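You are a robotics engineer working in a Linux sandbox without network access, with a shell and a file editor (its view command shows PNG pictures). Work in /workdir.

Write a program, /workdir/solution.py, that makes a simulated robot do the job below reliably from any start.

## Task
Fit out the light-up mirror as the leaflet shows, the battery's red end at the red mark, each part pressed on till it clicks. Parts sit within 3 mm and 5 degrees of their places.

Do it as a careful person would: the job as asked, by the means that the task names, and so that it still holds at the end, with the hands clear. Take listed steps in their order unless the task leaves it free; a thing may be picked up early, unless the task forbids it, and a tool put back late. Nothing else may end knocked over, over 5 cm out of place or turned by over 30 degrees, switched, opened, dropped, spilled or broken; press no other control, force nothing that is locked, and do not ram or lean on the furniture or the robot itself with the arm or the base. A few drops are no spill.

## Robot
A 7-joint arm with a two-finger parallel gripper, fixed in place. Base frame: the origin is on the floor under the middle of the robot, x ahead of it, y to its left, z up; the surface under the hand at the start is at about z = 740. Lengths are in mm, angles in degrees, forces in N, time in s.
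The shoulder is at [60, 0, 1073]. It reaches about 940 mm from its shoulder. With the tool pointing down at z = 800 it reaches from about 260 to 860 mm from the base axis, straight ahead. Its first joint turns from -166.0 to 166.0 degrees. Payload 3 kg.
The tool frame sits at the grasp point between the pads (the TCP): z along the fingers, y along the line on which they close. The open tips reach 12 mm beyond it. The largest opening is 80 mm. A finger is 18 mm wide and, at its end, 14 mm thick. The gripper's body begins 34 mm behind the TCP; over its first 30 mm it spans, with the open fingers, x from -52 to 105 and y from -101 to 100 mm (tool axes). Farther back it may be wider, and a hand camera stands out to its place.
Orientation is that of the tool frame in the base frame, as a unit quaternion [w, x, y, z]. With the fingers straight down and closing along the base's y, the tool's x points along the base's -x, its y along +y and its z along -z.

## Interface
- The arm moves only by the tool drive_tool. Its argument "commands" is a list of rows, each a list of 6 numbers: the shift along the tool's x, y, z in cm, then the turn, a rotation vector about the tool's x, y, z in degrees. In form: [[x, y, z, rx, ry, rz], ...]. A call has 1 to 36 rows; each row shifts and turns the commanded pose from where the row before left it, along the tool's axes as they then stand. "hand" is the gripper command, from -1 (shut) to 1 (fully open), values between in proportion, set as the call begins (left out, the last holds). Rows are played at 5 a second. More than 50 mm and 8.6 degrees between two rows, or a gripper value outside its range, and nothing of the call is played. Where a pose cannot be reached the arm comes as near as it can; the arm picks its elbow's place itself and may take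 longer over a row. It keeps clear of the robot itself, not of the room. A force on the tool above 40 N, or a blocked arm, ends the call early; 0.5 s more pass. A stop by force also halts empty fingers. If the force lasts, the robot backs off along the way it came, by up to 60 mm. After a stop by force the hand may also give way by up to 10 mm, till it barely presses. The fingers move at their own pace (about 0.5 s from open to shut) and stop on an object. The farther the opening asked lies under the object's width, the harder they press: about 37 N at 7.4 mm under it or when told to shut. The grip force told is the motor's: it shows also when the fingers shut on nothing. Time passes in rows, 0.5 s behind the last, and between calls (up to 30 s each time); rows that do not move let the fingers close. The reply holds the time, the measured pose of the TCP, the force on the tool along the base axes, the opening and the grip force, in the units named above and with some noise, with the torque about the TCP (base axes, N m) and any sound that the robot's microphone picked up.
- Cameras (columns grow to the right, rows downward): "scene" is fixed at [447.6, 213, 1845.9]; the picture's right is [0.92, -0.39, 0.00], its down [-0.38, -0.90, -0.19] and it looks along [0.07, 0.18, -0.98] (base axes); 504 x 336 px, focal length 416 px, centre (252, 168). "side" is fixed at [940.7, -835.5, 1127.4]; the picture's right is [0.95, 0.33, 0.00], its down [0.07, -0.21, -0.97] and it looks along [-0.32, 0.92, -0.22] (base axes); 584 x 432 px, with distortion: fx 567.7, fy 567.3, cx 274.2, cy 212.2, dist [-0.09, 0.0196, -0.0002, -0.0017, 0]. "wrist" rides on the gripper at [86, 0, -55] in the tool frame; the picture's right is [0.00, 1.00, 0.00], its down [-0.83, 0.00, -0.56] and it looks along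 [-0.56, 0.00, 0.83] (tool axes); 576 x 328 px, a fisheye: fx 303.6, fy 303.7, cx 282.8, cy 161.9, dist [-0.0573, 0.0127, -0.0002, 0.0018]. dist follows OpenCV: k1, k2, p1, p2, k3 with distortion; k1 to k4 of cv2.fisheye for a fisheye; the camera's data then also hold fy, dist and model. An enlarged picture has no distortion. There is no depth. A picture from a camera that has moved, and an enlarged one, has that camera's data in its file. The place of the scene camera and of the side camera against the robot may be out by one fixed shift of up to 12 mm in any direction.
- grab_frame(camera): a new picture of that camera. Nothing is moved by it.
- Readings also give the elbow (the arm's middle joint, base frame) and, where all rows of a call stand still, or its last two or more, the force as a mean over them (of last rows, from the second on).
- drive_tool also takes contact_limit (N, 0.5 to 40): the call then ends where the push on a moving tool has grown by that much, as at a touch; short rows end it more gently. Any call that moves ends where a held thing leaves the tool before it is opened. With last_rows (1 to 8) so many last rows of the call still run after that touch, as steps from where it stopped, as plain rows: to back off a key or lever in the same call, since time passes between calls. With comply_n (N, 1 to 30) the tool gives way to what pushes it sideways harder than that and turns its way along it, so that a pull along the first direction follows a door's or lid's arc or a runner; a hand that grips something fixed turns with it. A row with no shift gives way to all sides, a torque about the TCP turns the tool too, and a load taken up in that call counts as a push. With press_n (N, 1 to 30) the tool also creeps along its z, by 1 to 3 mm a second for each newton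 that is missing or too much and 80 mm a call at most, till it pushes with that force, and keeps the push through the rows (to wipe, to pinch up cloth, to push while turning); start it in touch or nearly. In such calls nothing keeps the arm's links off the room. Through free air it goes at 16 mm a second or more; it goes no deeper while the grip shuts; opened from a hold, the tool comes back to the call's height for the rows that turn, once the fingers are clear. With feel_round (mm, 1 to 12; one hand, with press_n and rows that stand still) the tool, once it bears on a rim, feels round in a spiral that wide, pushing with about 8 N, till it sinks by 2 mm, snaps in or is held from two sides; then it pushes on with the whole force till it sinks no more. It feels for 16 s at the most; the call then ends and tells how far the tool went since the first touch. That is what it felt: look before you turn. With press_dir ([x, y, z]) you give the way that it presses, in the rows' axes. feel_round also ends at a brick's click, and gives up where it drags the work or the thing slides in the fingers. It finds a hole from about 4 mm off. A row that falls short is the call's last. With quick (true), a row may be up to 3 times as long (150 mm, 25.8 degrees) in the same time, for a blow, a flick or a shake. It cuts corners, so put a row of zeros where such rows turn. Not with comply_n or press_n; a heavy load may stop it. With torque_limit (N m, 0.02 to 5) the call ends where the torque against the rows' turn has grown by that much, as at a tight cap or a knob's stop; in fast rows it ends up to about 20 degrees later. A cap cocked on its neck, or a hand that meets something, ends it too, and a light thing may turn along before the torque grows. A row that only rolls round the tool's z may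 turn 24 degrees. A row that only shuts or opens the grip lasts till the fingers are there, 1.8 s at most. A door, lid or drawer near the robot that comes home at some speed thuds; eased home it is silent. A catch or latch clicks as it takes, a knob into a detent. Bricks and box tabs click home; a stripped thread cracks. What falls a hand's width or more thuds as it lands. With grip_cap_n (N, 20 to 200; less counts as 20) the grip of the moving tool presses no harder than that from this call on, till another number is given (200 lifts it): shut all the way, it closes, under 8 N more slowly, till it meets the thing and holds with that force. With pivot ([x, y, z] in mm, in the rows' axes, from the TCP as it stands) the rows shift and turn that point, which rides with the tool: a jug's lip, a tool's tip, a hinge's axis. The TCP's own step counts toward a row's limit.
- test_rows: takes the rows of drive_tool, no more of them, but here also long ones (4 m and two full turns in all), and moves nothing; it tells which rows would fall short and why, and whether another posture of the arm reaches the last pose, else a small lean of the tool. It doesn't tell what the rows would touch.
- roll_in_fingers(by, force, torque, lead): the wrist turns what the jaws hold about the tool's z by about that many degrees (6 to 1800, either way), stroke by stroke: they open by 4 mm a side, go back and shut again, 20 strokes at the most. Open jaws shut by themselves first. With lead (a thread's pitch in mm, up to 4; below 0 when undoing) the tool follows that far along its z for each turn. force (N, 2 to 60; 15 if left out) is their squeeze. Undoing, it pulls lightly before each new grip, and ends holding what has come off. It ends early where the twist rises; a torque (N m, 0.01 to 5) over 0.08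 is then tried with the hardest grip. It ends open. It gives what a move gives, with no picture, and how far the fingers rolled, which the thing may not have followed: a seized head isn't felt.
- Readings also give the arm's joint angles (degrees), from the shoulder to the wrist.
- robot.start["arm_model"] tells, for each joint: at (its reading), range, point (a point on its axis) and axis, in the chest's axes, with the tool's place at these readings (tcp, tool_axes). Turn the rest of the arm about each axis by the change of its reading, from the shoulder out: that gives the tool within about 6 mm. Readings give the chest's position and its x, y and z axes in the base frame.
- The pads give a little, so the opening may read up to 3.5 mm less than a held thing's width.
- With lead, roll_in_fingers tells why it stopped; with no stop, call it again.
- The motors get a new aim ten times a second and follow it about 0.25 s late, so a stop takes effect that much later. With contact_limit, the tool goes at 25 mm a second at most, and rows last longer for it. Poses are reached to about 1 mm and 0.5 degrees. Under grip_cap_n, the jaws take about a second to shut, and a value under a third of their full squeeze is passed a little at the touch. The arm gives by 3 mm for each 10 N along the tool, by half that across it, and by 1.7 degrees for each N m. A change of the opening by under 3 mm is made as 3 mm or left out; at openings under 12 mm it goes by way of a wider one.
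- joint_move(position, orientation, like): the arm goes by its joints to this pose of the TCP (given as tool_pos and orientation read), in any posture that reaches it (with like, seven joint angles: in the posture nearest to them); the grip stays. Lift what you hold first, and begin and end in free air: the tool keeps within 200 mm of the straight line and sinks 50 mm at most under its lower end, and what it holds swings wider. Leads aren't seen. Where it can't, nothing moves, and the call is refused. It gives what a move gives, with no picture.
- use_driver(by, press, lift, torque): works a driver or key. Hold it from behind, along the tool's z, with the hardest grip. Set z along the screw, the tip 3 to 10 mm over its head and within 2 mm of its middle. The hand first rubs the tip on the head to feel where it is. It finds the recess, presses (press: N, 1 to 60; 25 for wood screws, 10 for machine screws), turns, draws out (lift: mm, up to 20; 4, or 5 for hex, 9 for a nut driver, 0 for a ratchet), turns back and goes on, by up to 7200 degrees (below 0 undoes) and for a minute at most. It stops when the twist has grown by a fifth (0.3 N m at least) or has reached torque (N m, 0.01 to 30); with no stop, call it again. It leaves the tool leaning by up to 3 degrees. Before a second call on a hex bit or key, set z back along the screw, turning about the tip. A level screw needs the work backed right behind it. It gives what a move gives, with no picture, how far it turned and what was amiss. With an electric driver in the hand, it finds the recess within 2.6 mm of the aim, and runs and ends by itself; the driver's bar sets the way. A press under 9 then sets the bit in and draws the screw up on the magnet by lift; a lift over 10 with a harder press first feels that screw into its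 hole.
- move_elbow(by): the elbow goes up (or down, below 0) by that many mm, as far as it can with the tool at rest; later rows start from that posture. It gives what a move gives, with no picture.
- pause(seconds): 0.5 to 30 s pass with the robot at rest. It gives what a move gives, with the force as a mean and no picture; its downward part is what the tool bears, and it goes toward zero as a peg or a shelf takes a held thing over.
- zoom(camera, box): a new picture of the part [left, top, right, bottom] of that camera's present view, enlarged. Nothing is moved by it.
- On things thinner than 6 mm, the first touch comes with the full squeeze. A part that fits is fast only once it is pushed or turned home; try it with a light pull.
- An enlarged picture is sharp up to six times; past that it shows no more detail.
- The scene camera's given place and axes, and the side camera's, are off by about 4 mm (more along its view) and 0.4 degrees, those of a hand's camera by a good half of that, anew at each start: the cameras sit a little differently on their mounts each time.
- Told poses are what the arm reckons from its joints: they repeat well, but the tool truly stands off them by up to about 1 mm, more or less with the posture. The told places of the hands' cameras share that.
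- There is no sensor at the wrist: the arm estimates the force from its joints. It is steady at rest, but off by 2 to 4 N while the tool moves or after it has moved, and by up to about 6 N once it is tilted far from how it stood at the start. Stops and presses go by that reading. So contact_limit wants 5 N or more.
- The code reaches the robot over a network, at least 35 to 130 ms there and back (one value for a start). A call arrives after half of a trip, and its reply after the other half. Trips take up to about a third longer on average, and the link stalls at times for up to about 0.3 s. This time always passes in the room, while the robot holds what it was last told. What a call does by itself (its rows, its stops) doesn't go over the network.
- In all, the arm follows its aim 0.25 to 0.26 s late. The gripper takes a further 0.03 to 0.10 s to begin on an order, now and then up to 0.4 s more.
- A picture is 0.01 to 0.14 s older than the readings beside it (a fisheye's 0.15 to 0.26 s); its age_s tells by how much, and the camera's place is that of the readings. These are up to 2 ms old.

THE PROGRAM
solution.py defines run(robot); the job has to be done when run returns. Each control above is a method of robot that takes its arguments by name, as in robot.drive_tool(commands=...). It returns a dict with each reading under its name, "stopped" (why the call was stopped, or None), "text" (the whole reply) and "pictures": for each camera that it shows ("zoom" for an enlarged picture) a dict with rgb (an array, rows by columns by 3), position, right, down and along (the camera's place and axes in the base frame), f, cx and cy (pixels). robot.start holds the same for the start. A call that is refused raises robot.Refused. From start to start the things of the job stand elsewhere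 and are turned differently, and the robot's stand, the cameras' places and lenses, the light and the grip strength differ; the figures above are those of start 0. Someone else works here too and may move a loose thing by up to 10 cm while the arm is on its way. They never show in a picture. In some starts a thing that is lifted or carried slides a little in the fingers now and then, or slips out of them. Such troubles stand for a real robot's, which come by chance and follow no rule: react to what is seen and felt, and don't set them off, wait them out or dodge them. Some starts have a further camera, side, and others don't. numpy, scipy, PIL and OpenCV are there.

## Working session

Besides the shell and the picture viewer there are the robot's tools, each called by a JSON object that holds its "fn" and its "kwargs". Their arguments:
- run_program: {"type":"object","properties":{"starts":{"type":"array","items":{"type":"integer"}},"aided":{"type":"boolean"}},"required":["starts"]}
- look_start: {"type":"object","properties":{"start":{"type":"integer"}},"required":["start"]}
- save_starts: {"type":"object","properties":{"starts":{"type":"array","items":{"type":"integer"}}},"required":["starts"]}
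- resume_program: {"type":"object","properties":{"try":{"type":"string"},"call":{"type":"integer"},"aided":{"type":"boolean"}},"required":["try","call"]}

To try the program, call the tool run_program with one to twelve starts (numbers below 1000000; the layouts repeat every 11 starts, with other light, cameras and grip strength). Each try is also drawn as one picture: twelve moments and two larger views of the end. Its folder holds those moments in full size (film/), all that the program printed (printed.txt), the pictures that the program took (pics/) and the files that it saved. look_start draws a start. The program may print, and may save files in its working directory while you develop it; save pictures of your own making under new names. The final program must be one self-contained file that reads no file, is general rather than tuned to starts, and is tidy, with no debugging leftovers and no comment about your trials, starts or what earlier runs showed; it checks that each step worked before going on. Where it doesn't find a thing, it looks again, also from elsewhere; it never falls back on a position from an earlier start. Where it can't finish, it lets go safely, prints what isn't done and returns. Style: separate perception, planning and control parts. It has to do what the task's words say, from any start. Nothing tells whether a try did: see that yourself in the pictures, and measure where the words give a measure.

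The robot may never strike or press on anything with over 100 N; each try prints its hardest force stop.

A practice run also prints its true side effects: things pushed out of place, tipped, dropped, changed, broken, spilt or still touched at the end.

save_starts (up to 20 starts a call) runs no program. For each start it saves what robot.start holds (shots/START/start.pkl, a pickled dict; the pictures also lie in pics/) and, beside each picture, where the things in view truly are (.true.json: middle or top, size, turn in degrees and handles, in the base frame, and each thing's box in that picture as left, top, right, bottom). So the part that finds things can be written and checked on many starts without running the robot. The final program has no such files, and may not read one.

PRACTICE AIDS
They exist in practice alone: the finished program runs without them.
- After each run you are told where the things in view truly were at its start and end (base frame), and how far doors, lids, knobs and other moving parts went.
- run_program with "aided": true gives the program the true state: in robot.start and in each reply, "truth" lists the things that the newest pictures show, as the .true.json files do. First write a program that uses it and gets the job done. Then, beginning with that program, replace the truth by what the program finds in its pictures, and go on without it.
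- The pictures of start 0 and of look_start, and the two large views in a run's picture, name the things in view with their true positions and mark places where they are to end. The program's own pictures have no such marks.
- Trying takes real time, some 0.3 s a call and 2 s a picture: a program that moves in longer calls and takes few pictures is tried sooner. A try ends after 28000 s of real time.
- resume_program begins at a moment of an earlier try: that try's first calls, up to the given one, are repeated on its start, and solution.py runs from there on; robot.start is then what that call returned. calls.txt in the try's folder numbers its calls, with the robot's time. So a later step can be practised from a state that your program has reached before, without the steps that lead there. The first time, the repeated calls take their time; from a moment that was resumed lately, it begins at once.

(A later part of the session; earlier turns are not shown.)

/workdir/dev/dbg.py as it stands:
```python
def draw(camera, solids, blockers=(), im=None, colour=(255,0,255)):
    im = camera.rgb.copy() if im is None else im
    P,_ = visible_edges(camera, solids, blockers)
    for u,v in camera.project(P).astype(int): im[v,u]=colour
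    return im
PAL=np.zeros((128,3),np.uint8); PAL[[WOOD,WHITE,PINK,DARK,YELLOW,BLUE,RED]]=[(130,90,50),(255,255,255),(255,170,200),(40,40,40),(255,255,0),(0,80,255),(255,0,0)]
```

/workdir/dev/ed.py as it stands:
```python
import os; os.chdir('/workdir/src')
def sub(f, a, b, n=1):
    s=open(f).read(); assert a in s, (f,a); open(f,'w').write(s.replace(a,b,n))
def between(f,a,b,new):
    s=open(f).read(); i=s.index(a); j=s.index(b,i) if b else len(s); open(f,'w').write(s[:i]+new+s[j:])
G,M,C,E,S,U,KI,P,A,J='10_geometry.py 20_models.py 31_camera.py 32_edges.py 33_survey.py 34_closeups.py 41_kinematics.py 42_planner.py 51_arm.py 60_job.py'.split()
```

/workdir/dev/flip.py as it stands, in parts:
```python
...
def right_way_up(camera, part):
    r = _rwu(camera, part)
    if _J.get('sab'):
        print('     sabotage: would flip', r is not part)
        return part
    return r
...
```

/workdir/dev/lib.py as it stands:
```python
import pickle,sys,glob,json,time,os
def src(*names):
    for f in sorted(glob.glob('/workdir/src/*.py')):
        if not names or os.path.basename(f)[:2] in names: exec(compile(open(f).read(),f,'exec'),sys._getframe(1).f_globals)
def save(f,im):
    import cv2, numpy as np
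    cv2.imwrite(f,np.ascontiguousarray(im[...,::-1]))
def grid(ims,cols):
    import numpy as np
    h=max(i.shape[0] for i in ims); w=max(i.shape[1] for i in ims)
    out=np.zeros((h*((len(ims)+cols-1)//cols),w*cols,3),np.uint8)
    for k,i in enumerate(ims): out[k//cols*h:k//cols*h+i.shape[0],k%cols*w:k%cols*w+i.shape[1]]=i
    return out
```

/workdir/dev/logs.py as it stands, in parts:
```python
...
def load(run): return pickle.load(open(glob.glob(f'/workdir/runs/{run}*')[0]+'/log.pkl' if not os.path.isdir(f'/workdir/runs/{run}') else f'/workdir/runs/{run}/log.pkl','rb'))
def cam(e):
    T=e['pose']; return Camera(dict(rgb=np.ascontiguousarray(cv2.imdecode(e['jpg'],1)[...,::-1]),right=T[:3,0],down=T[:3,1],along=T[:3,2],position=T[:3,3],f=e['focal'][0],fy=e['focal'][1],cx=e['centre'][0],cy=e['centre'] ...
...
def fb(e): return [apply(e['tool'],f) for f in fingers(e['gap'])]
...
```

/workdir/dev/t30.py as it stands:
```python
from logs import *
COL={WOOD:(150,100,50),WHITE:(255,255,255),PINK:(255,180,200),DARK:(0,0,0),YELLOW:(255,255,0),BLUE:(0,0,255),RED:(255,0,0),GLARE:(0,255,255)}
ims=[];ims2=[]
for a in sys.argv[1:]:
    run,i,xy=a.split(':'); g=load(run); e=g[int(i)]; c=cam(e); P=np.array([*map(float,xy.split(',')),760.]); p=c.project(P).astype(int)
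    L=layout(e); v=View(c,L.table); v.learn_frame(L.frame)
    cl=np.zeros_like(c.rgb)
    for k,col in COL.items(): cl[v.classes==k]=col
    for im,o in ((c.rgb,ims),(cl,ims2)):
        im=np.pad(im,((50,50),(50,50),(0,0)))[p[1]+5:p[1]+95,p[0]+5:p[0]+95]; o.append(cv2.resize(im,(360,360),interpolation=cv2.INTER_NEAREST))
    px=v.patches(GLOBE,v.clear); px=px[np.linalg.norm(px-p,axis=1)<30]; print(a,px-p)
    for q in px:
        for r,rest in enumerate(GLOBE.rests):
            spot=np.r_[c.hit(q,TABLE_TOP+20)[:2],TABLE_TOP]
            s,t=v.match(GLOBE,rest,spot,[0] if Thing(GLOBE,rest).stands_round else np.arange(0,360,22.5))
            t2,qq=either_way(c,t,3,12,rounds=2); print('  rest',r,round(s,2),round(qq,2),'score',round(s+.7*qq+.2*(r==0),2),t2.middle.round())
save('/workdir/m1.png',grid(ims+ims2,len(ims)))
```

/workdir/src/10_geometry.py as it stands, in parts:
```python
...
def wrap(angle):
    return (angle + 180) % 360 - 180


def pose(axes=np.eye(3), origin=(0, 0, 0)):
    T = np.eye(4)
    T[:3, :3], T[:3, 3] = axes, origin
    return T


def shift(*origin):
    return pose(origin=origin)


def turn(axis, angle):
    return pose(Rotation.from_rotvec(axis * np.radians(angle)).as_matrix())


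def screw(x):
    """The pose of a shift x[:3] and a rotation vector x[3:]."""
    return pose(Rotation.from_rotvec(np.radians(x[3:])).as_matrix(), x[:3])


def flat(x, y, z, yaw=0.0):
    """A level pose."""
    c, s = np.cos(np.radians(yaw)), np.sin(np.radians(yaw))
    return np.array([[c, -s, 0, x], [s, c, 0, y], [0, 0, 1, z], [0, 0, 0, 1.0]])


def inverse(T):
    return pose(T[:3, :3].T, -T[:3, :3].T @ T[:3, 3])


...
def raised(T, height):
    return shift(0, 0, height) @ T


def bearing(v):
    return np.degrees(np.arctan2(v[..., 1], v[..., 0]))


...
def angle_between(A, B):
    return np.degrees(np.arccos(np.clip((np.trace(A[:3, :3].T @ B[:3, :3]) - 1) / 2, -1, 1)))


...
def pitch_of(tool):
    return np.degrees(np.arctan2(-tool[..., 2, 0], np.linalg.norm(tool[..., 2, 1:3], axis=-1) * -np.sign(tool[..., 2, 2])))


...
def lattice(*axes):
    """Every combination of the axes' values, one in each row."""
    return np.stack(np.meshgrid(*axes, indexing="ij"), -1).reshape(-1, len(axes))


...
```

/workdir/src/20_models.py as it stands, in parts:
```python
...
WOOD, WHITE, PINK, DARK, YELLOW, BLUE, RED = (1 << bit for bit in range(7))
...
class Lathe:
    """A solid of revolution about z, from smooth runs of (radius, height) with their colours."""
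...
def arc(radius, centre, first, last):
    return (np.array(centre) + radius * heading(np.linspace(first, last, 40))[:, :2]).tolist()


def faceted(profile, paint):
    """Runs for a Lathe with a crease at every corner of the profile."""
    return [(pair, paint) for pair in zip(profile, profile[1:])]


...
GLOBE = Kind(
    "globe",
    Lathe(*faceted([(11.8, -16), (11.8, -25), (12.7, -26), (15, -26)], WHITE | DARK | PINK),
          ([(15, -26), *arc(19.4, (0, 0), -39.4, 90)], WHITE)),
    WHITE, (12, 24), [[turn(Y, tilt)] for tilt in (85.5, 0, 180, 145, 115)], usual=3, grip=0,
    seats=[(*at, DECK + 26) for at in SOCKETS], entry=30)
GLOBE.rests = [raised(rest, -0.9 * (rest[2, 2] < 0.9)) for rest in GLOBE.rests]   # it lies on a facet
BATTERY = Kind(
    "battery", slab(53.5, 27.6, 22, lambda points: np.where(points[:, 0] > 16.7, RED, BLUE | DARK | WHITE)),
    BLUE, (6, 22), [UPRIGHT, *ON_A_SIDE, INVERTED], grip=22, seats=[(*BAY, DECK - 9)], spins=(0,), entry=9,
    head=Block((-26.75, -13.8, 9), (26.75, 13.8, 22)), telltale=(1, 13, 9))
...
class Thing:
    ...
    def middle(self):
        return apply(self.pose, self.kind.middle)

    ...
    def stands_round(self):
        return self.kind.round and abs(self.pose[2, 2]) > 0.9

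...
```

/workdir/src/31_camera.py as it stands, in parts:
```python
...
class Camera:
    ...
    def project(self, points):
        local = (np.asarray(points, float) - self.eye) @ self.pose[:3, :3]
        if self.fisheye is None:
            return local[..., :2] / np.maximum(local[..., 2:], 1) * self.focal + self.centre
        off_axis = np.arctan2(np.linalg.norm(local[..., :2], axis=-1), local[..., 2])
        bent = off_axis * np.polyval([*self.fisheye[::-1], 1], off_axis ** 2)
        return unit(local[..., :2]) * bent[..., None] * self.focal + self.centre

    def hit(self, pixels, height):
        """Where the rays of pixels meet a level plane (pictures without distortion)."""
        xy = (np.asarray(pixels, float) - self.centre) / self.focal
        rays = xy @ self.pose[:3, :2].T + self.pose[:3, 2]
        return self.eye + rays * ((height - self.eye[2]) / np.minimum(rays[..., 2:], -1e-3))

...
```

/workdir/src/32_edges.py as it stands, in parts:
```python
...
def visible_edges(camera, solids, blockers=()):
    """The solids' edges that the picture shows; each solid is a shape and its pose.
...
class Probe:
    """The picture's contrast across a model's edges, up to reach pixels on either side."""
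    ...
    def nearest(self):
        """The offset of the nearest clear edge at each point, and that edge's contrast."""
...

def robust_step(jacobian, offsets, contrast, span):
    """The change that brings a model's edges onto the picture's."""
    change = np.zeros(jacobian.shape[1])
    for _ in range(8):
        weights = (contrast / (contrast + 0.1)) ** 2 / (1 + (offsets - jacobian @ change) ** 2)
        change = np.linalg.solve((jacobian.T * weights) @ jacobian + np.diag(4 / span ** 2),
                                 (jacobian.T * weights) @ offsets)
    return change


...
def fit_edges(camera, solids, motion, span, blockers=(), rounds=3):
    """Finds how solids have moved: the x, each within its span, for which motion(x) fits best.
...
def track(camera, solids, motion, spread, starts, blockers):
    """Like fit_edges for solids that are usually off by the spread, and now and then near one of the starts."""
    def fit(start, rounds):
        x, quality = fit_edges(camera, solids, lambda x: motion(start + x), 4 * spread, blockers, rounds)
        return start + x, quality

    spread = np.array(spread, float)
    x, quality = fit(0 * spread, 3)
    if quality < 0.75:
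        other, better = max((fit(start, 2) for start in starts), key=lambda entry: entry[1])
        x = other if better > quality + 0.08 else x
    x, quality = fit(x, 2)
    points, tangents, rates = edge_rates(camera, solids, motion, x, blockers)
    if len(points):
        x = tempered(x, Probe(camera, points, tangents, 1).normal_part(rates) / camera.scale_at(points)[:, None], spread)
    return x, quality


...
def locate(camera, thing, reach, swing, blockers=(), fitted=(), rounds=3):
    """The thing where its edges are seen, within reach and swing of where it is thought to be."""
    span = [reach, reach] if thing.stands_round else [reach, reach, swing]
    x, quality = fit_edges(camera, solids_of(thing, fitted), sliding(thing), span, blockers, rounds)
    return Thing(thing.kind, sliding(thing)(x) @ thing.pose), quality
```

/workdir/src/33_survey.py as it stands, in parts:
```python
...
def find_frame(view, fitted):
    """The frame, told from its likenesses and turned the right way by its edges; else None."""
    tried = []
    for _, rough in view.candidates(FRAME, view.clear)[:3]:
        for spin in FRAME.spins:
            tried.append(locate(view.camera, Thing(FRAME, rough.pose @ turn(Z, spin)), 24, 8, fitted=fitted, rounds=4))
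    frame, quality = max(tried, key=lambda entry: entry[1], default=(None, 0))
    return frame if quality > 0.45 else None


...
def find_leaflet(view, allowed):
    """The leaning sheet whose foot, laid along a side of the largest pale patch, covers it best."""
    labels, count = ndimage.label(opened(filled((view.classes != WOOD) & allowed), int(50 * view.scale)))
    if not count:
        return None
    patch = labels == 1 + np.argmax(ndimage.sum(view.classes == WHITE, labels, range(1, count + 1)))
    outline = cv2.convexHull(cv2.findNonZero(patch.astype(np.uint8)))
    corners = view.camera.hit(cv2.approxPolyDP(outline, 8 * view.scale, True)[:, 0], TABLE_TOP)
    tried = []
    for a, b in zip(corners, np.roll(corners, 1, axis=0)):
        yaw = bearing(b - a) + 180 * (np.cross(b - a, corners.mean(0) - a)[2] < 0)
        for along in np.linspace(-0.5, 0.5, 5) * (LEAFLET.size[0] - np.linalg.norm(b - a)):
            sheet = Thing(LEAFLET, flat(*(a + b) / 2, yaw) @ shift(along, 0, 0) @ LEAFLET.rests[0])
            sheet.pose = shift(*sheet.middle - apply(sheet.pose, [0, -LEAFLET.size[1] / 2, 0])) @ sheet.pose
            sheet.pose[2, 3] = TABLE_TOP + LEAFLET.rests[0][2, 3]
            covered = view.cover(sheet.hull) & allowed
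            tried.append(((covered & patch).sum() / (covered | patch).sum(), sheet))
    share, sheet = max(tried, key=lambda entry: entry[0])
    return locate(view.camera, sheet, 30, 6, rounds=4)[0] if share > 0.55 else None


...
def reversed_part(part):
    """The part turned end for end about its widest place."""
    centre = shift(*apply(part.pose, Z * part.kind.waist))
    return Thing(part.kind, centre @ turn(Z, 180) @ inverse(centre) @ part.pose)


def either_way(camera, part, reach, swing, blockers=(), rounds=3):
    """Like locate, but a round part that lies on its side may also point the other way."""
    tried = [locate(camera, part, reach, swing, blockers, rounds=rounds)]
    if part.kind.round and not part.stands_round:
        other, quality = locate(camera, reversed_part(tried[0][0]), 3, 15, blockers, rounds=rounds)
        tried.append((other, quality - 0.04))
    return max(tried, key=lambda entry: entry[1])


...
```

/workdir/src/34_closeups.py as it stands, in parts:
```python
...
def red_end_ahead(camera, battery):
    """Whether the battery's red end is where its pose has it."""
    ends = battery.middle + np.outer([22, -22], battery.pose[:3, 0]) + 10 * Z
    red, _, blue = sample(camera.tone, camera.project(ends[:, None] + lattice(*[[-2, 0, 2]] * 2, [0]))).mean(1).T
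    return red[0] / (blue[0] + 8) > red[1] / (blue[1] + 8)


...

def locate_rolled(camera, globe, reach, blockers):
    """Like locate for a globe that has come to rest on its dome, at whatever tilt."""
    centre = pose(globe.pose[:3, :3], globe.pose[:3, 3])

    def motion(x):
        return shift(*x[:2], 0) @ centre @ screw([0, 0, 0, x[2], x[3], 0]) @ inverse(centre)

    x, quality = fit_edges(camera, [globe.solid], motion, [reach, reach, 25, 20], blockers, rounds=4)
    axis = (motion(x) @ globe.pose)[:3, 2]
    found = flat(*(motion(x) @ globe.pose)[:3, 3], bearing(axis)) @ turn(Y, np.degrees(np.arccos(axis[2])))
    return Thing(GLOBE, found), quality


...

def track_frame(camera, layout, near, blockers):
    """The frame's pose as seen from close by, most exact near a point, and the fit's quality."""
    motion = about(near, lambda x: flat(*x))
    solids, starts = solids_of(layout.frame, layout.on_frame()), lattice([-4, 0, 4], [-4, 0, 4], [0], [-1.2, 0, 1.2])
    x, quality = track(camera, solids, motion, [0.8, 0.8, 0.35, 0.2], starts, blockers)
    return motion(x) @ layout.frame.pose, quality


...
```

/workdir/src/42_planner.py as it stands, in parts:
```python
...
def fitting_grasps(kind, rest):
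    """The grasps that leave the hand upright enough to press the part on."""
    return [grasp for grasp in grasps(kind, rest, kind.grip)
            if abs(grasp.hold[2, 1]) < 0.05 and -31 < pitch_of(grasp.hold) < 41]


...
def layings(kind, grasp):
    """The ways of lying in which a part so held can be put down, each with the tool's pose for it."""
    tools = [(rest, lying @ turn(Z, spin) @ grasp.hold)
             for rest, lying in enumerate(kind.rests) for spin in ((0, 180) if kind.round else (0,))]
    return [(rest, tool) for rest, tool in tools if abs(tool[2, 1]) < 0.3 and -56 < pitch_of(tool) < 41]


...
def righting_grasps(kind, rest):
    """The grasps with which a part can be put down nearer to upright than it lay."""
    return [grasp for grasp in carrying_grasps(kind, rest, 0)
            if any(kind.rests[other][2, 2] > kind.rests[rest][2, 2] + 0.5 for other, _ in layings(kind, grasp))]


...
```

View /workdir/m2.png

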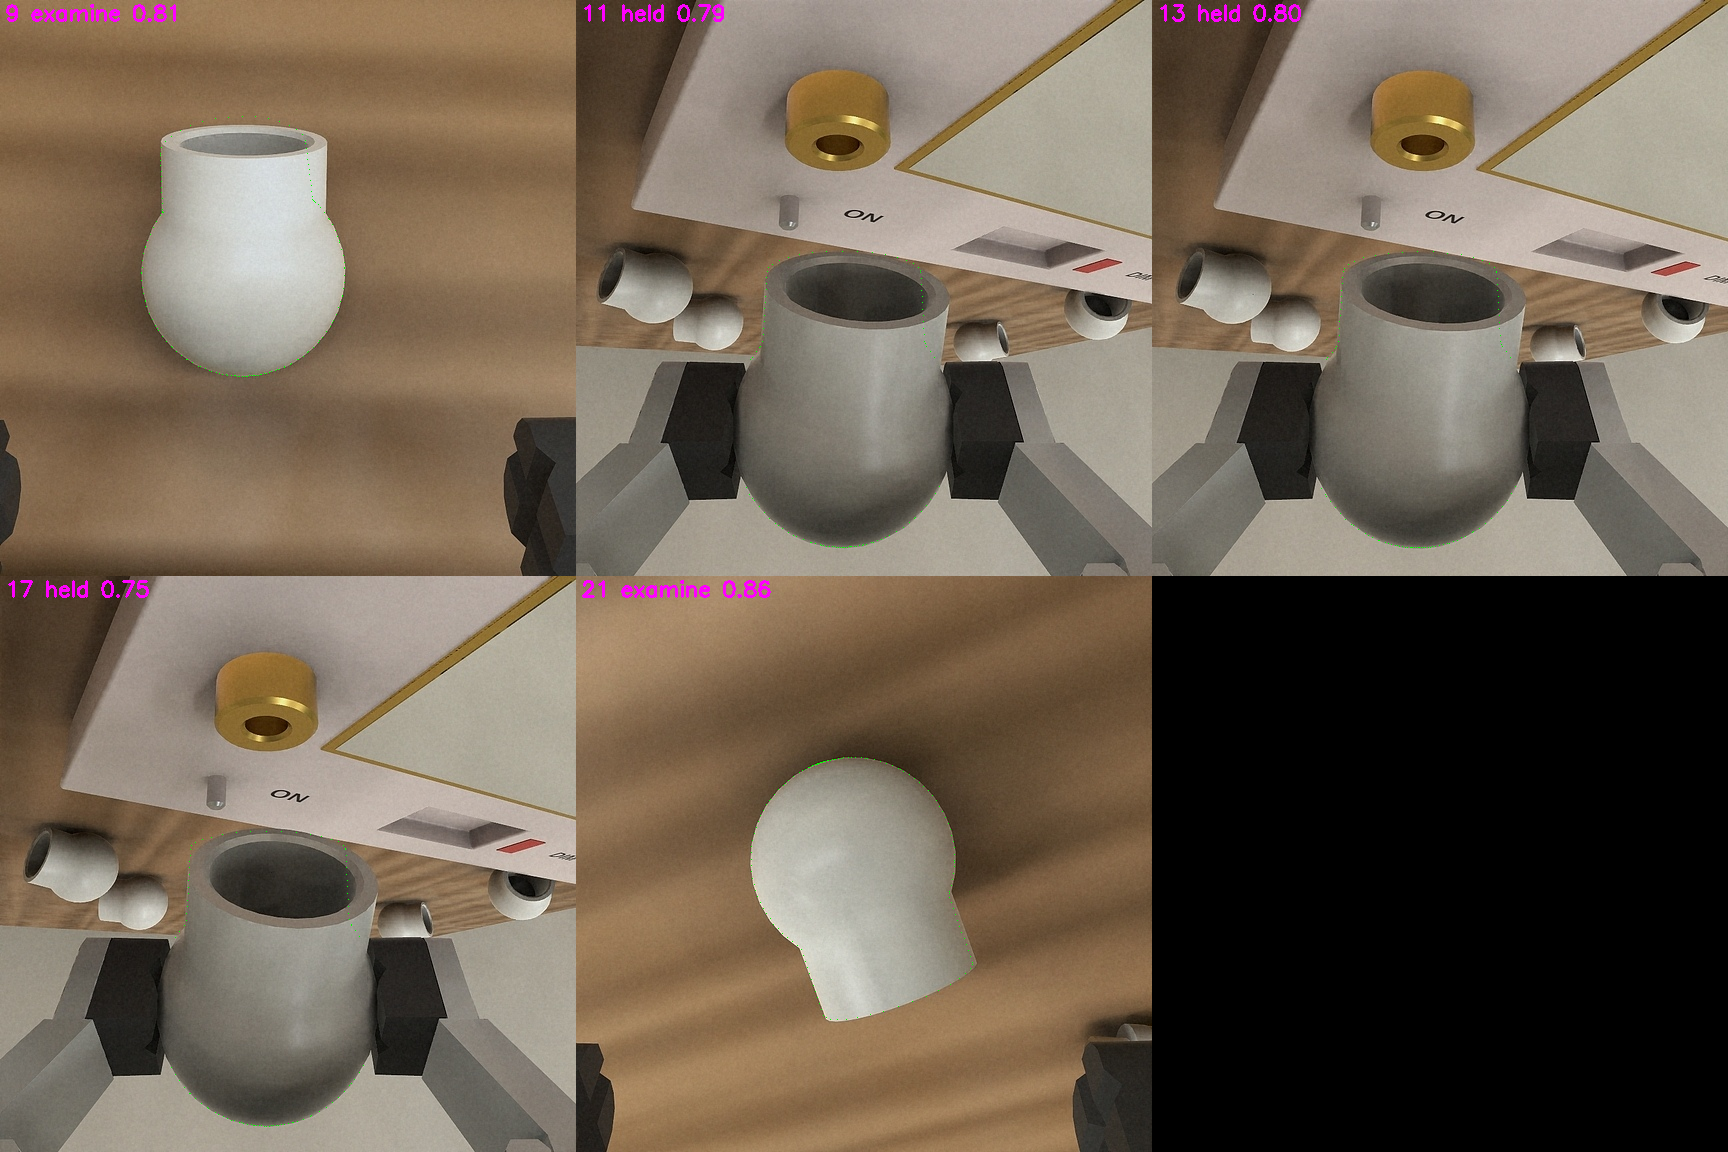

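View /workdir/m1.png

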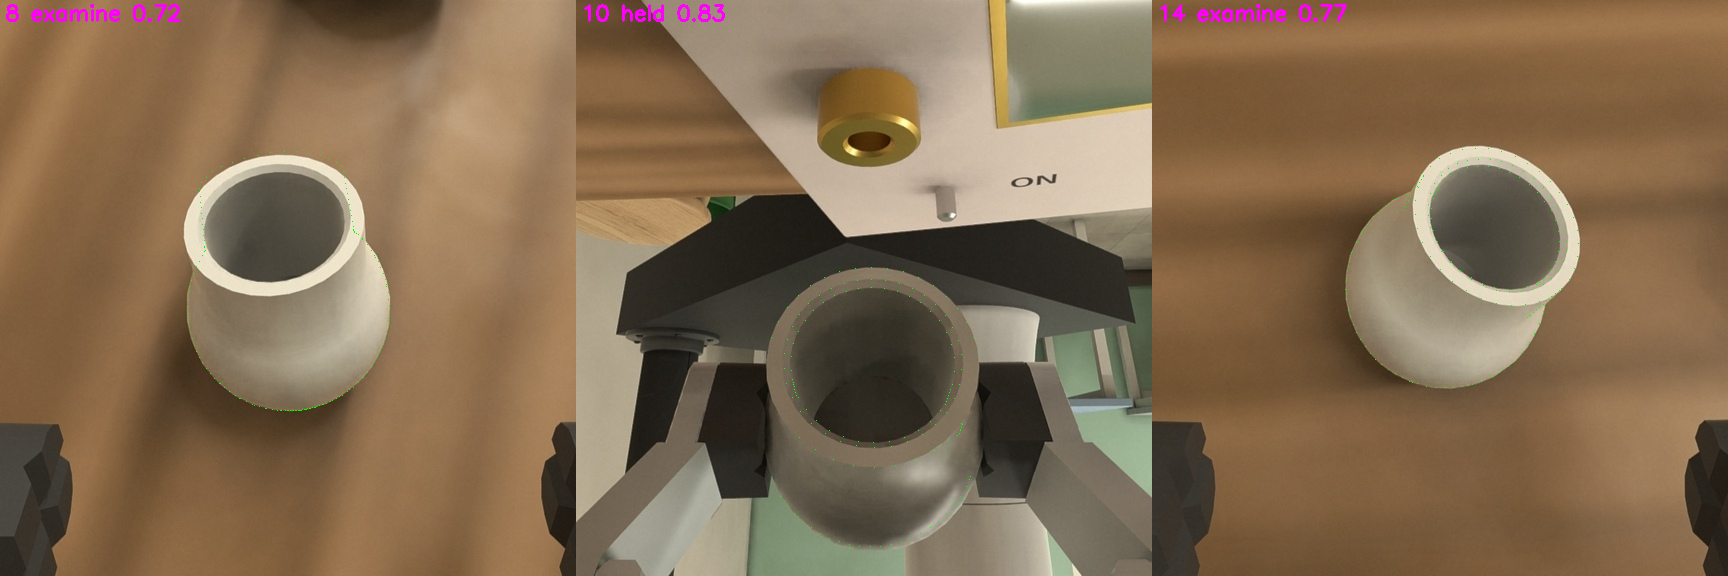

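```bash
cd /workdir/dev && cat > t31.py <<'PY'
from logs import *
def tilt(T): return np.degrees(np.arccos(np.clip(T[2,2],-1,1)))
def evidence(camera,entry,blockers):
    return len(visible_edges(camera,[entry[0].solid],blockers)[0])*(2*entry[1]-1)
def new(camera,part,blockers):
    kind,tried=part.kind,[either_way(camera,part,9,25,blockers)]
    if tried[0][1]<0.85:
        spot=[*part.middle[:2],part.floor]
        for rest in kind.rests[:2]:
            for yaw in [0] if Thing(kind,rest).stands_round else range(0,360,45):
                other,q=locate(camera,Thing(kind,flat(*spot,yaw)@rest),12,25,blockers); tried.append((other,q-0.03-0.04*(other.rest==1)))
    best=max(tried,key=lambda e:e[1])
    centre=camera.hit(camera.project(best[0].pose[:3,3]),part.floor+19.4)
    rolled=[locate_rolled(camera,Thing(GLOBE,flat(*centre,yaw)@turn(Y,t)),3,blockers) for t,yaw in [*lattice((105,140),range(0,360,45)),(180,0)]]
    r=max(rolled,key=lambda e:evidence(camera,e,blockers))
    return best,r,evidence(camera,best,blockers),evidence(camera,r,blockers)
out=[]
for run in sys.argv[1:]:
    for i,e in enumerate(load(run)):
        if e['tag']=='examine' and e['kind']=='globe' and (e['q']<0.85 or tilt(e['found'])>90 or i%9==0):
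            c=cam(e); t=time.time(); b,r,eb,er=new(c,Thing(GLOBE,e['prior']),fb(e))
            print(run[-8:],i,'old %3.0f q%.2f | flat %3.0f q%.2f e%3.0f | rolled %3.0f q%.2f e%3.0f dyaw %4.0f'%(tilt(e['found']),e['q'],tilt(b[0].pose),b[1],eb,tilt(r[0].pose),r[1],er,wrap(bearing(r[0].pose[:3,2])-bearing(b[0].pose[:3,2]))),'%.1fs'%(time.time()-t),flush=True)
PY
(python t31.py 029_start3 029_start7 028_start207 > /tmp/a.txt &  python t31.py 028_start200 028_start201 028_start202 028_start203 028_start204 028_start206 > /tmp/b.txt; wait); cat /tmp/a.txt /tmp/b.txt
```

```text
9_start3 8 old  86 q0.72 | flat  86 q0.71 e 66 | rolled 157 q0.96 e194 dyaw    7 2.5s
9_start3 14 old 157 q0.77 | flat  86 q0.74 e 78 | rolled 157 q0.94 e187 dyaw   -7 2.1s
9_start3 15 old 125 q0.84 | flat 115 q0.82 e103 | rolled  91 q0.74 e 72 dyaw   -6 3.2s
9_start3 20 old 157 q0.87 | flat  86 q0.75 e 80 | rolled 157 q0.90 e169 dyaw  -16 6.0s
9_start3 21 old 157 q0.86 | flat 157 q0.87 e171 | rolled 157 q0.93 e194 dyaw   -1 4.4s
9_start3 22 old 124 q0.89 | flat 115 q0.79 e 79 | rolled 126 q0.97 e135 dyaw    3 4.9s
9_start3 27 old 157 q0.74 | flat  86 q0.72 e 65 | rolled 157 q0.84 e144 dyaw  -10 4.0s
9_start3 28 old 124 q0.92 | flat 115 q0.81 e 85 | rolled 126 q1.00 e143 dyaw   -2 4.5s
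9_start7 8 old 110 q0.87 | flat  86 q0.74 e 71 | rolled 157 q0.96 e200 dyaw  -31 4.0s
9_start7 9 old  86 q0.81 | flat  86 q0.81 e100 | rolled 125 q0.92 e189 dyaw   -7 4.1s
9_start7 21 old 123 q0.86 | flat  86 q0.72 e 65 | rolled 125 q0.96 e131 dyaw    4 4.3s
9_start7 26 old 157 q0.86 | flat  86 q0.75 e 78 | rolled 157 q0.88 e161 dyaw   10 4.4s
9_start7 27 old 123 q0.90 | flat 115 q0.84 e 87 | rolled 125 q0.93 e123 dyaw   -3 4.3s
9_start7 32 old 157 q0.81 | flat  86 q0.72 e 69 | rolled 157 q0.90 e169 dyaw  -20 4.7s
9_start7 33 old 157 q0.84 | flat 157 q0.84 e151 | rolled 157 q0.90 e173 dyaw    1 4.1s
9_start7 34 old 126 q0.88 | flat 115 q0.83 e 88 | rolled 128 q1.00 e139 dyaw    4 3.3s
9_start7 35 old 126 q0.82 | flat 126 q0.84 e 93 | rolled 128 q0.98 e147 dyaw    1 2.8s
9_start7 36 old  86 q0.94 | flat  86 q0.94 e140 | rolled  88 q1.00 e158 dyaw    0 2.9s
start207 38 old  86 q0.85 | flat  86 q0.84 e150 | rolled  86 q0.91 e181 dyaw    0 2.7s
start207 54 old  86 q0.89 | flat  86 q0.89 e170 | rolled  77 q0.72 e 64 dyaw   14 1.4s
start207 59 old 150 q0.37 | flat  86 q0.32 e-58 | rolled 150 q0.45 e-20 dyaw -153 2.4s
start207 61 old  86 q0.28 | flat  86 q0.28 e-65 | rolled 100 q0.10 e-100 dyaw  -72 1.8s
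start207 63 old  86 q0.87 | flat  86 q0.87 e115 | rolled  86 q0.94 e137 dyaw    0 1.5s
start207 67 old 157 q0.79 | flat  86 q0.66 e 50 | rolled 157 q0.96 e193 dyaw  100 1.8s
start207 68 old 157 q0.87 | flat 157 q0.87 e164 | rolled 157 q0.96 e203 dyaw   -1 1.4s
start207 71 old  96 q0.34 | flat  86 q0.26 e-71 | rolled 101 q0.30 e-57 dyaw -110 1.9s
start207 82 old  98 q0.38 | flat  86 q0.25 e-74 | rolled  96 q0.14 e-109 dyaw  -94 2.1s
start207 89 old  96 q0.35 | flat  86 q0.29 e-94 | rolled  90 q0.30 e-52 dyaw  106 2.0s
start207 96 old  98 q0.25 | flat  86 q0.17 e-98 | rolled  81 q0.18 e-103 dyaw -115 2.0s
start200 37 old  86 q0.80 | flat  86 q0.80 e132 | rolled  86 q0.91 e180 dyaw    0 5.5s
start200 45 old  86 q0.86 | flat  86 q0.86 e166 | rolled  86 q0.92 e192 dyaw    0 2.0s
start200 49 old 123 q0.78 | flat  86 q0.78 e 85 | rolled  86 q0.91 e125 dyaw   -1 2.0s
start200 50 old  86 q0.00 | flat  86 q0.00 e-158 | rolled  89 q0.00 e-143 dyaw  -79 2.0s
start200 56 old  86 q0.81 | flat  86 q0.82 e100 | rolled  88 q0.99 e154 dyaw    1 2.2s
start200 62 old  86 q0.80 | flat  86 q0.80 e 91 | rolled  86 q0.91 e123 dyaw    1 2.1s
start200 65 old  86 q0.84 | flat  86 q0.84 e108 | rolled  88 q0.98 e152 dyaw    1 3.6s
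start201 47 old   0 q0.84 | flat   0 q0.83 e 83 | rolled 116 q0.47 e -9 dyaw  -98 2.4s
start201 72 old  86 q0.93 | flat  86 q0.92 e126 | rolled  84 q0.85 e106 dyaw    0 3.2s
start202 45 old  86 q0.91 | flat  86 q0.91 e128 | rolled  88 q1.00 e158 dyaw   -0 3.7s
start202 52 old  86 q0.84 | flat  86 q0.86 e156 | rolled  86 q0.91 e178 dyaw    0 3.3s
start203 38 old  86 q0.84 | flat  86 q0.84 e109 | rolled  88 q1.00 e160 dyaw   -1 4.0s
start203 42 old  86 q0.82 | flat  86 q0.82 e100 | rolled  88 q0.99 e156 dyaw    1 4.1s
start203 45 old  86 q0.89 | flat  86 q0.90 e173 | rolled  86 q0.94 e189 dyaw    0 3.4s
start203 54 old  86 q0.89 | flat  86 q0.89 e122 | rolled  88 q1.00 e161 dyaw   -0 3.6s
start204 45 old  86 q0.86 | flat  86 q0.86 e112 | rolled  85 q0.97 e144 dyaw    0 3.1s
start204 54 old  86 q0.91 | flat  86 q0.91 e128 | rolled  88 q1.00 e160 dyaw   -0 2.6s
start204 72 old  86 q0.93 | flat  86 q0.93 e198 | rolled  86 q0.96 e211 dyaw   -0 2.1s
start206 47 old  86 q0.84 | flat  86 q0.84 e108 | rolled  88 q0.99 e158 dyaw    1 3.9s
start206 54 old  86 q0.89 | flat  86 q0.89 e178 | rolled  96 q0.61 e 47 dyaw   -0 3.3s
start206 68 old  86 q0.79 | flat  86 q0.80 e 91 | rolled  76 q0.70 e 65 dyaw  -26 5.0s
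start206 69 old  86 q0.82 | flat  86 q0.82 e100 | rolled  88 q0.99 e156 dyaw    1 5.5s
```

```bash
cd /workdir/dev && python - <<'PY'
from ed import *
sub(M,"for tilt in (85.5, 0, 180, 145, 115)]","for tilt in (85.5, 0, 157, 125)]")
sub(M,"return self.kind.round and abs(self.pose[2, 2]) > 0.9","return self.kind.round and abs(self.pose[2, 2]) > 0.97")
between(U,"def locate_rolled(","def track_frame(",'''def locate_rolled(camera, globe, blockers):
    """Like locate for a globe whose dome is where it seems to be, but which has rolled its mouth upward."""
    def fit(start):
        def motion(x):
            return shift(*x[:2], 0) @ start @ screw([0, 0, 0, *x[2:], 0]) @ inverse(start)

        x, quality = fit_edges(camera, [(GLOBE.shape, start)], motion, [3, 3, 25, 20], blockers, rounds=4)
        axis, centre = (motion(x) @ start)[:3, 2:].T
        return Thing(GLOBE, flat(*centre, bearing(axis)) @ turn(Y, np.degrees(np.arccos(axis[2])))), quality

    spot = *camera.hit(camera.project(globe.pose[:3, 3]), globe.floor + GLOBE.rests[0][2, 3])[:2], globe.floor
    tried = [fit(flat(*spot, yaw) @ pose(rest[:3, :3], rest[2, 3] * Z))
             for rest in GLOBE.rests[2:] for yaw in range(0, 360, 45)]
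    return likeliest(tried)


def examine(camera, part, blockers):
    """The part as a close picture shows it, however it lies, and how well the picture bears that out."""
    kind, tried = part.kind, [either_way(camera, part, 9, 25, blockers)]
    if tried[0][1] < (0.85 if kind is GLOBE else 0.7):
        for rest in kind.rests[:2]:
            for yaw in [0] if Thing(kind, rest).stands_round else range(0, 360 if kind.round else 180, 45):
                other = Thing(kind, flat(*part.middle[:2], part.floor, yaw) @ rest)
                other, quality = locate(camera, other, 12, 25, blockers)
                tried.append((other, quality - 0.03 - 0.04 * (other.rest == 1)))
    found, quality = likeliest(tried)
    if kind is GLOBE and quality < 0.9:
        rolled = locate_rolled(camera, found, blockers)
        found, quality = likeliest([(found, quality), rolled]) if rolled[0].rest > 1 else (found, quality)
    if kind is BATTERY and not red_end_ahead(camera, found):
        found = reversed_part(found)
    return right_way_up(camera, found) if kind.telltale else found, quality


''')
sub(E,'''def robust_step(''','''def likeliest(tried):
    """Of pairs of a finding and its quality, the best."""
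    return max(tried, key=lambda entry: entry[1], default=(None, 0))


def robust_step(''')
sub(E,"other, better = max((fit(start, 2) for start in starts), key=lambda entry: entry[1])","other, better = likeliest(fit(start, 2) for start in starts)")
sub(S,"frame, quality = max(tried, key=lambda entry: entry[1], default=(None, 0))","frame, quality = likeliest(tried)")
sub(S,"    return max(tried, key=lambda entry: entry[1])\n","    return likeliest(tried)\n")
sub(S,"tried.append(((covered & patch).sum() / (covered | patch).sum(), sheet))\n    share, sheet = max(tried, key=lambda entry: entry[0])","tried.append((sheet, (covered & patch).sum() / (covered | patch).sum()))\n    sheet, share = likeliest(tried)")
PY
cat > t32.py <<'PY'
from logs import *
def tilt(T): return np.degrees(np.arccos(np.clip(T[2,2],-1,1)))
n=same=0
for run in sys.argv[1:]:
    for i,e in enumerate(load(run)):
        if e['tag']=='examine' and e['kind']=='globe':
            c=cam(e); t=time.time(); r,q=examine(c,Thing(GLOBE,e['prior']),fb(e)); n+=1
            if tilt(r.pose)>90 or angle_between(r.pose,e['found'])>3 and r.rest!=1 or abs(tilt(r.pose)-tilt(e['found']))>2:
                print(run[-8:],i,'old %3.0f q%.2f | new %3.0f q%.2f dyaw %4.0f floor %.1f'%(tilt(e['found']),e['q'],tilt(r.pose),q,wrap(bearing(r.pose[:3,2])-bearing(e['found'][:3,2])),r.floor),'%.1fs'%(time.time()-t),flush=True)
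            else: same+=1
print(n,same)
PY
(python t32.py 029_start3 029_start7 028_start207 028_start205 028_start208 > /tmp/a.txt &  python t32.py 028_start200 028_start201 028_start202 028_start203 028_start204 028_start206 > /tmp/b.txt; wait); cat /tmp/a.txt /tmp/b.txt; python t30.py 028_start207:60:708,228 028_start207:77:708,228 029_start3:11:98,604 029_start7:18:505,-495 028_start201:6:370,535
```

```text
9_start3 8 old  86 q0.72 | new 156 q0.74 dyaw    7 floor 740.0 3.9s
9_start3 14 old 157 q0.77 | new 157 q0.81 dyaw    0 floor 740.0 4.1s
9_start3 15 old 125 q0.84 | new 125 q0.89 dyaw    0 floor 740.0 2.9s
9_start3 20 old 157 q0.87 | new 157 q0.90 dyaw   -0 floor 740.0 4.0s
9_start3 21 old 157 q0.86 | new 118 q0.89 dyaw   25 floor 740.0 3.2s
9_start3 22 old 124 q0.89 | new 124 q0.91 dyaw    0 floor 740.0 4.5s
9_start3 27 old 157 q0.74 | new 157 q0.74 dyaw   -0 floor 740.0 2.7s
9_start3 28 old 124 q0.92 | new 124 q0.94 dyaw   -0 floor 740.0 3.8s
9_start7 8 old 110 q0.87 | new 110 q0.87 dyaw  -13 floor 740.0 2.9s
9_start7 9 old  86 q0.81 | new 125 q0.83 dyaw   -7 floor 740.0 3.1s
9_start7 21 old 123 q0.86 | new 123 q0.88 dyaw    2 floor 740.0 4.0s
9_start7 26 old 157 q0.86 | new 157 q0.89 dyaw    0 floor 740.0 4.2s
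9_start7 27 old 123 q0.90 | new 123 q0.92 dyaw    0 floor 740.0 4.5s
9_start7 32 old 157 q0.81 | new 157 q0.84 dyaw    0 floor 740.0 2.9s
9_start7 33 old 157 q0.84 | new 157 q0.87 dyaw    1 floor 740.0 2.4s
9_start7 34 old 126 q0.88 | new 126 q0.96 dyaw   -1 floor 740.0 2.8s
9_start7 35 old 126 q0.82 | new 135 q0.90 dyaw    1 floor 740.0 3.5s
start207 59 old 150 q0.37 | new 159 q0.44 dyaw   19 floor 740.0 3.9s
start207 67 old 157 q0.79 | new 157 q0.81 dyaw   -0 floor 740.0 2.3s
start207 68 old 157 q0.87 | new 157 q0.90 dyaw   -1 floor 740.0 2.2s
start207 71 old  96 q0.34 | new  86 q0.26 dyaw -170 floor 766.0 4.2s
start207 82 old  98 q0.38 | new  86 q0.25 dyaw -178 floor 766.0 4.6s
start207 89 old  96 q0.35 | new 122 q0.34 dyaw  -90 floor 766.0 3.0s
start207 96 old  98 q0.25 | new  86 q0.17 dyaw -167 floor 766.0 4.4s
82 58
start200 49 old 123 q0.78 | new 122 q0.80 dyaw    8 floor 740.0 4.0s
start200 62 old  86 q0.80 | new 122 q0.80 dyaw    6 floor 740.0 4.2s
93 91
028_start207:60:708,228 [[-0.5 -1.5]]
  rest 0 0.55 0.61 score 1.17 [700. 237. 758.]
  rest 1 0.54 0.91 score 1.18 [706. 230. 763.]
  rest 2 0.93 0.91 score 1.56 [707. 231. 762.]
  rest 3 0.6 0.62 score 1.03 [709. 235. 760.]
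028_start207:77:708,228 [[-0.5 -0.5]]
  rest 0 0.54 0.86 score 1.34 [710. 230. 758.]
  rest 1 0.54 0.92 score 1.18 [706. 228. 763.]
  rest 2 0.93 0.92 score 1.58 [707. 229. 762.]
  rest 3 0.63 0.71 score 1.13 [706. 228. 760.]
029_start3:11:98,604 [[1.5 2.5]]
  rest 0 0.66 0.79 score 1.42 [ 98. 604. 758.]
  rest 1 0.62 0.91 score 1.25 [ 97. 600. 763.]
  rest 2 0.96 0.98 score 1.64 [ 97. 602. 762.]
  rest 3 0.69 0.63 score 1.13 [ 93. 601. 760.]
029_start7:18:505,-495 [[ 4.5 -0.5]]
  rest 0 0.88 0.95 score 1.75 [ 503. -496.  758.]
  rest 1 0.79 0.56 score 1.18 [ 500. -493.  763.]
  rest 2 0.87 0.56 score 1.26 [ 500. -494.  762.]
  rest 3 0.95 0.95 score 1.61 [ 502. -495.  760.]
028_start201:6:370,535 [[ 2.5 -1.5]]
  rest 0 0.87 0.81 score 1.63 [368. 543. 758.]
  rest 1 0.9 0.9 score 1.53 [371. 535. 763.]
  rest 2 1.0 0.44 score 1.31 [369. 538. 762.]
  rest 3 0.99 0.6 score 1.41 [371. 535. 760.]
```

```bash
cd /workdir/dev && cat > t33.py <<'PY'
from logs import *
def tilt(T): return np.degrees(np.arccos(np.clip(T[2,2],-1,1)))
cases=[]
for run,ids in (('029_start3',[8,14,15,20,21,22,27,28,16,19]),('029_start7',[8,9,21,26,27,33,34,35,36]),('028_start200',[37,45,49,56,62,65]),('028_start203',[38,42,45,54])):
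    g=load(run)
    for i in ids:
        e=g[i]; c=cam(e); T=e['found']
        if (run,i) in (('029_start3',8),('029_start7',8),('029_start7',9),('028_start200',49)):
            t={8:157,9:125,49:87}[i]; y=bearing(T[:3,2])+{('029_start3',8):7,('029_start7',9):-7}.get((run,i),0)
            if (run,i)==('029_start7',8): continue
            T=flat(*T[:3,3],y)@turn(Y,t)
        cases.append((c,T,fb(e)))
def model(R,N,H,I,C):
    a=-np.degrees(np.arccos(N/R))
    return Lathe(*faceted([(I,-16),(I,-H+1),(C,-H),(N,-H)],WHITE),([(N,-H),*arc(R,(0,0),a,90)],WHITE))
def score(p,z=758.5,show=False):
    sh=model(*p); qs=[];ms=[];ts=[]
    for c,T,b in cases:
        T=T.copy(); T[:3,3]=c.hit(c.project(T[:3,3]),z)
        mo=lambda x: shift(*x[:2],0)@T@screw([0,0,0,*x[2:],0])@inverse(T)
        x,q=fit_edges(c,[(sh,T)],mo,[1,1,5,5],b,rounds=1); qs.append(q); U=mo(x)@T; ts.append(round(tilt(U)))
        pts,tg=visible_edges(c,[(sh,U)],b); off,con=Probe(c,pts,tg,4).nearest(); ms.append(np.mean(np.minimum(np.abs(off),2.5)))
    if show: print(np.round(qs,2).tolist(),ts)
    return np.mean(ms),np.mean(qs)
p=np.array([19.4,15,26,11.8,12.7]); best=score(p,show=True); print(p,best)
for step in (.2,.1):
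  for rep in range(2):
    for k in range(5):
        for d in (step,-step):
            while True:
                q=p.copy(); q[k]+=d; s=score(q)
                if s[0]<best[0]-1e-3: p,best=q,s
                else: break
    print(p,best,flush=True)
score(p,show=True)
PY
python t33.py
```

```text
[0.73, 0.8, 0.88, 0.89, 0.87, 0.9, 0.73, 0.94, 0.96, 0.89, 0.84, 0.88, 0.87, 0.92, 0.87, 0.91, 0.88, 0.99, 0.8, 0.88, 0.9, 0.92, 0.89, 0.93, 0.94, 0.93, 0.88, 0.95] [156, 157, 125, 157, 157, 124, 156, 124, 90, 86, 125, 123, 157, 123, 157, 126, 124, 88, 86, 86, 88, 92, 87, 91, 91, 92, 86, 90]
[19.4 15.  26.  11.8 12.7] (np.float64(0.6550287882369805), np.float64(0.884857925522482))
[19.6 15.2 26.  11.8 12.9] (np.float64(0.44607984149510516), np.float64(0.9597198138385907))
[19.6 15.2 26.  11.8 12.9] (np.float64(0.44607984149510516), np.float64(0.9597198138385907))
[19.5 15.3 26.  11.9 12.9] (np.float64(0.3062223712659923), np.float64(0.9610517519386805))
[19.5 15.3 26.  11.9 12.9] (np.float64(0.3062223712659923), np.float64(0.9610517519386805))
[0.96, 0.95, 1.0, 0.88, 0.96, 1.0, 0.83, 1.0, 1.0, 0.97, 0.92, 1.0, 0.87, 1.0, 0.9, 1.0, 1.0, 1.0, 0.9, 0.95, 0.93, 1.0, 0.93, 1.0, 1.0, 1.0, 0.94, 1.0] [156, 157, 126, 157, 157, 125, 157, 124, 85, 85, 125, 124, 157, 124, 157, 127, 126, 84, 85, 85, 86, 86, 85, 85, 86, 85, 85, 85]
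```

```bash
cd /workdir/dev && python - <<'PY'
from ed import *
sub(M,"[(11.8, -16), (11.8, -25), (12.7, -26), (15, -26)]","[(11.9, -16), (11.9, -25), (12.9, -26), (15.3, -26)]")
sub(M,"([(15, -26), *arc(19.4, (0, 0), -39.4, 90)], WHITE)","([(15.3, -26), *arc(19.5, (0, 0), -38.3, 90)], WHITE)")
sub(M,"raised(rest, -0.9 * (rest[2, 2] < 0.9))","raised(rest, -1.0 * (rest[2, 2] < 0.9))")
sub(M,"(85.5, 0, 157, 125)","(85.3, 0, 157, 125)")
PY
sed -i 's/            else: same+=1/            else: same+=1; Q.append(q)/; s/^n=same=0/n=same=0; Q=[]/; s/^print(n,same)/print(n,same,np.percentile(Q,[0,5,25,50]).round(2))/' t32.py
(python t32.py 029_start3 029_start7 028_start207 028_start205 028_start208 028_start209 > /tmp/a.txt &  python t32.py 028_start200 028_start201 028_start202 028_start203 028_start204 028_start206 028_start210 > /tmp/b.txt; wait); cat /tmp/a.txt /tmp/b.txt; python - <<'PY'
from logs import *
print([r[2,3].round(2) for r in GLOBE.rests], GLOBE.size, GLOBE.waist)
for r in range(4): print(r,len(fitting_grasps(GLOBE,r)),[(round(pitch_of(GLOBE.rests[r]@g.hold)),[(o,round(pitch_of(t))) for o,t in layings(GLOBE,g) if o!=r]) for g in righting_grasps(GLOBE,r)])
PY
```

```text
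9_start3 8 old  86 q0.72 | new 156 q0.97 dyaw    7 floor 740.0 4.0s
9_start3 14 old 157 q0.77 | new 157 q0.95 dyaw    1 floor 740.0 3.9s
9_start3 15 old 125 q0.84 | new 126 q1.00 dyaw   -1 floor 740.0 3.9s
9_start3 20 old 157 q0.87 | new 157 q0.89 dyaw   -0 floor 740.0 3.3s
9_start3 21 old 157 q0.86 | new 157 q0.97 dyaw   -0 floor 740.0 0.2s
9_start3 22 old 124 q0.89 | new 124 q1.00 dyaw    1 floor 740.0 4.0s
9_start3 27 old 157 q0.74 | new 157 q0.83 dyaw   -1 floor 740.0 4.1s
9_start3 28 old 124 q0.92 | new 124 q1.00 dyaw   -1 floor 740.0 4.4s
9_start7 8 old 110 q0.87 | new 157 q0.96 dyaw  -25 floor 740.0 4.6s
9_start7 9 old  86 q0.81 | new 125 q0.92 dyaw   -7 floor 740.0 4.2s
9_start7 21 old 123 q0.86 | new 124 q1.00 dyaw    1 floor 740.0 4.1s
9_start7 26 old 157 q0.86 | new 157 q0.88 dyaw   -0 floor 740.0 4.3s
9_start7 27 old 123 q0.90 | new 124 q1.00 dyaw   -1 floor 740.0 4.1s
9_start7 32 old 157 q0.81 | new 156 q0.90 dyaw    1 floor 740.0 4.1s
9_start7 33 old 157 q0.84 | new 157 q0.90 dyaw    1 floor 740.0 0.2s
9_start7 34 old 126 q0.88 | new 127 q1.00 dyaw   -0 floor 740.0 4.1s
9_start7 35 old 126 q0.82 | new 126 q1.00 dyaw    1 floor 740.0 0.2s
start207 59 old 150 q0.37 | new 158 q0.44 dyaw  -11 floor 740.0 2.1s
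start207 67 old 157 q0.79 | new 157 q0.97 dyaw   -1 floor 740.0 2.0s
start207 68 old 157 q0.87 | new 157 q0.99 dyaw   -1 floor 740.0 0.1s
start207 71 old  96 q0.34 | new  85 q0.25 dyaw -169 floor 766.0 2.1s
start207 82 old  98 q0.38 | new  85 q0.18 dyaw  -90 floor 766.0 1.8s
start207 89 old  96 q0.35 | new  85 q0.39 dyaw -171 floor 766.0 1.9s
start207 96 old  98 q0.25 | new 154 q0.17 dyaw   64 floor 766.0 2.0s
97 73 [0.27 0.91 0.96 1.  ]
start200 49 old 123 q0.78 | new  86 q0.93 dyaw    4 floor 740.0 0.3s
start200 50 old  86 q0.00 | new 142 q0.00 dyaw  -92 floor 740.0 4.1s
109 107 [0.8  0.87 0.95 0.98]
[np.float64(18.5), np.float64(26.0), np.float64(18.48), np.float64(18.49)] [38.97609148 38.97609148 45.5       ] 0.03916254824651655
0 1 [(30, [(1, -55), (1, -55)]), (-54, [(1, 31), (1, 31)])]
1 10 []
2 0 [(30, [(0, -42), (3, -2)]), (-42, [(0, 30), (3, -10)]), (-54, [(0, 18), (3, -22)])]
3 0 [(0, [(0, -40), (2, 32)]), (-15, [(0, -55), (2, 17)]), (15, [(0, -25)]), (30, [(0, -10)]), (0, [(0, 40), (2, -32)]), (-15, [(0, 25), (2, -47)]), (-30, [(0, 10)]), (-42, [(0, -2)]), (-54, [(0, -14)])]
```

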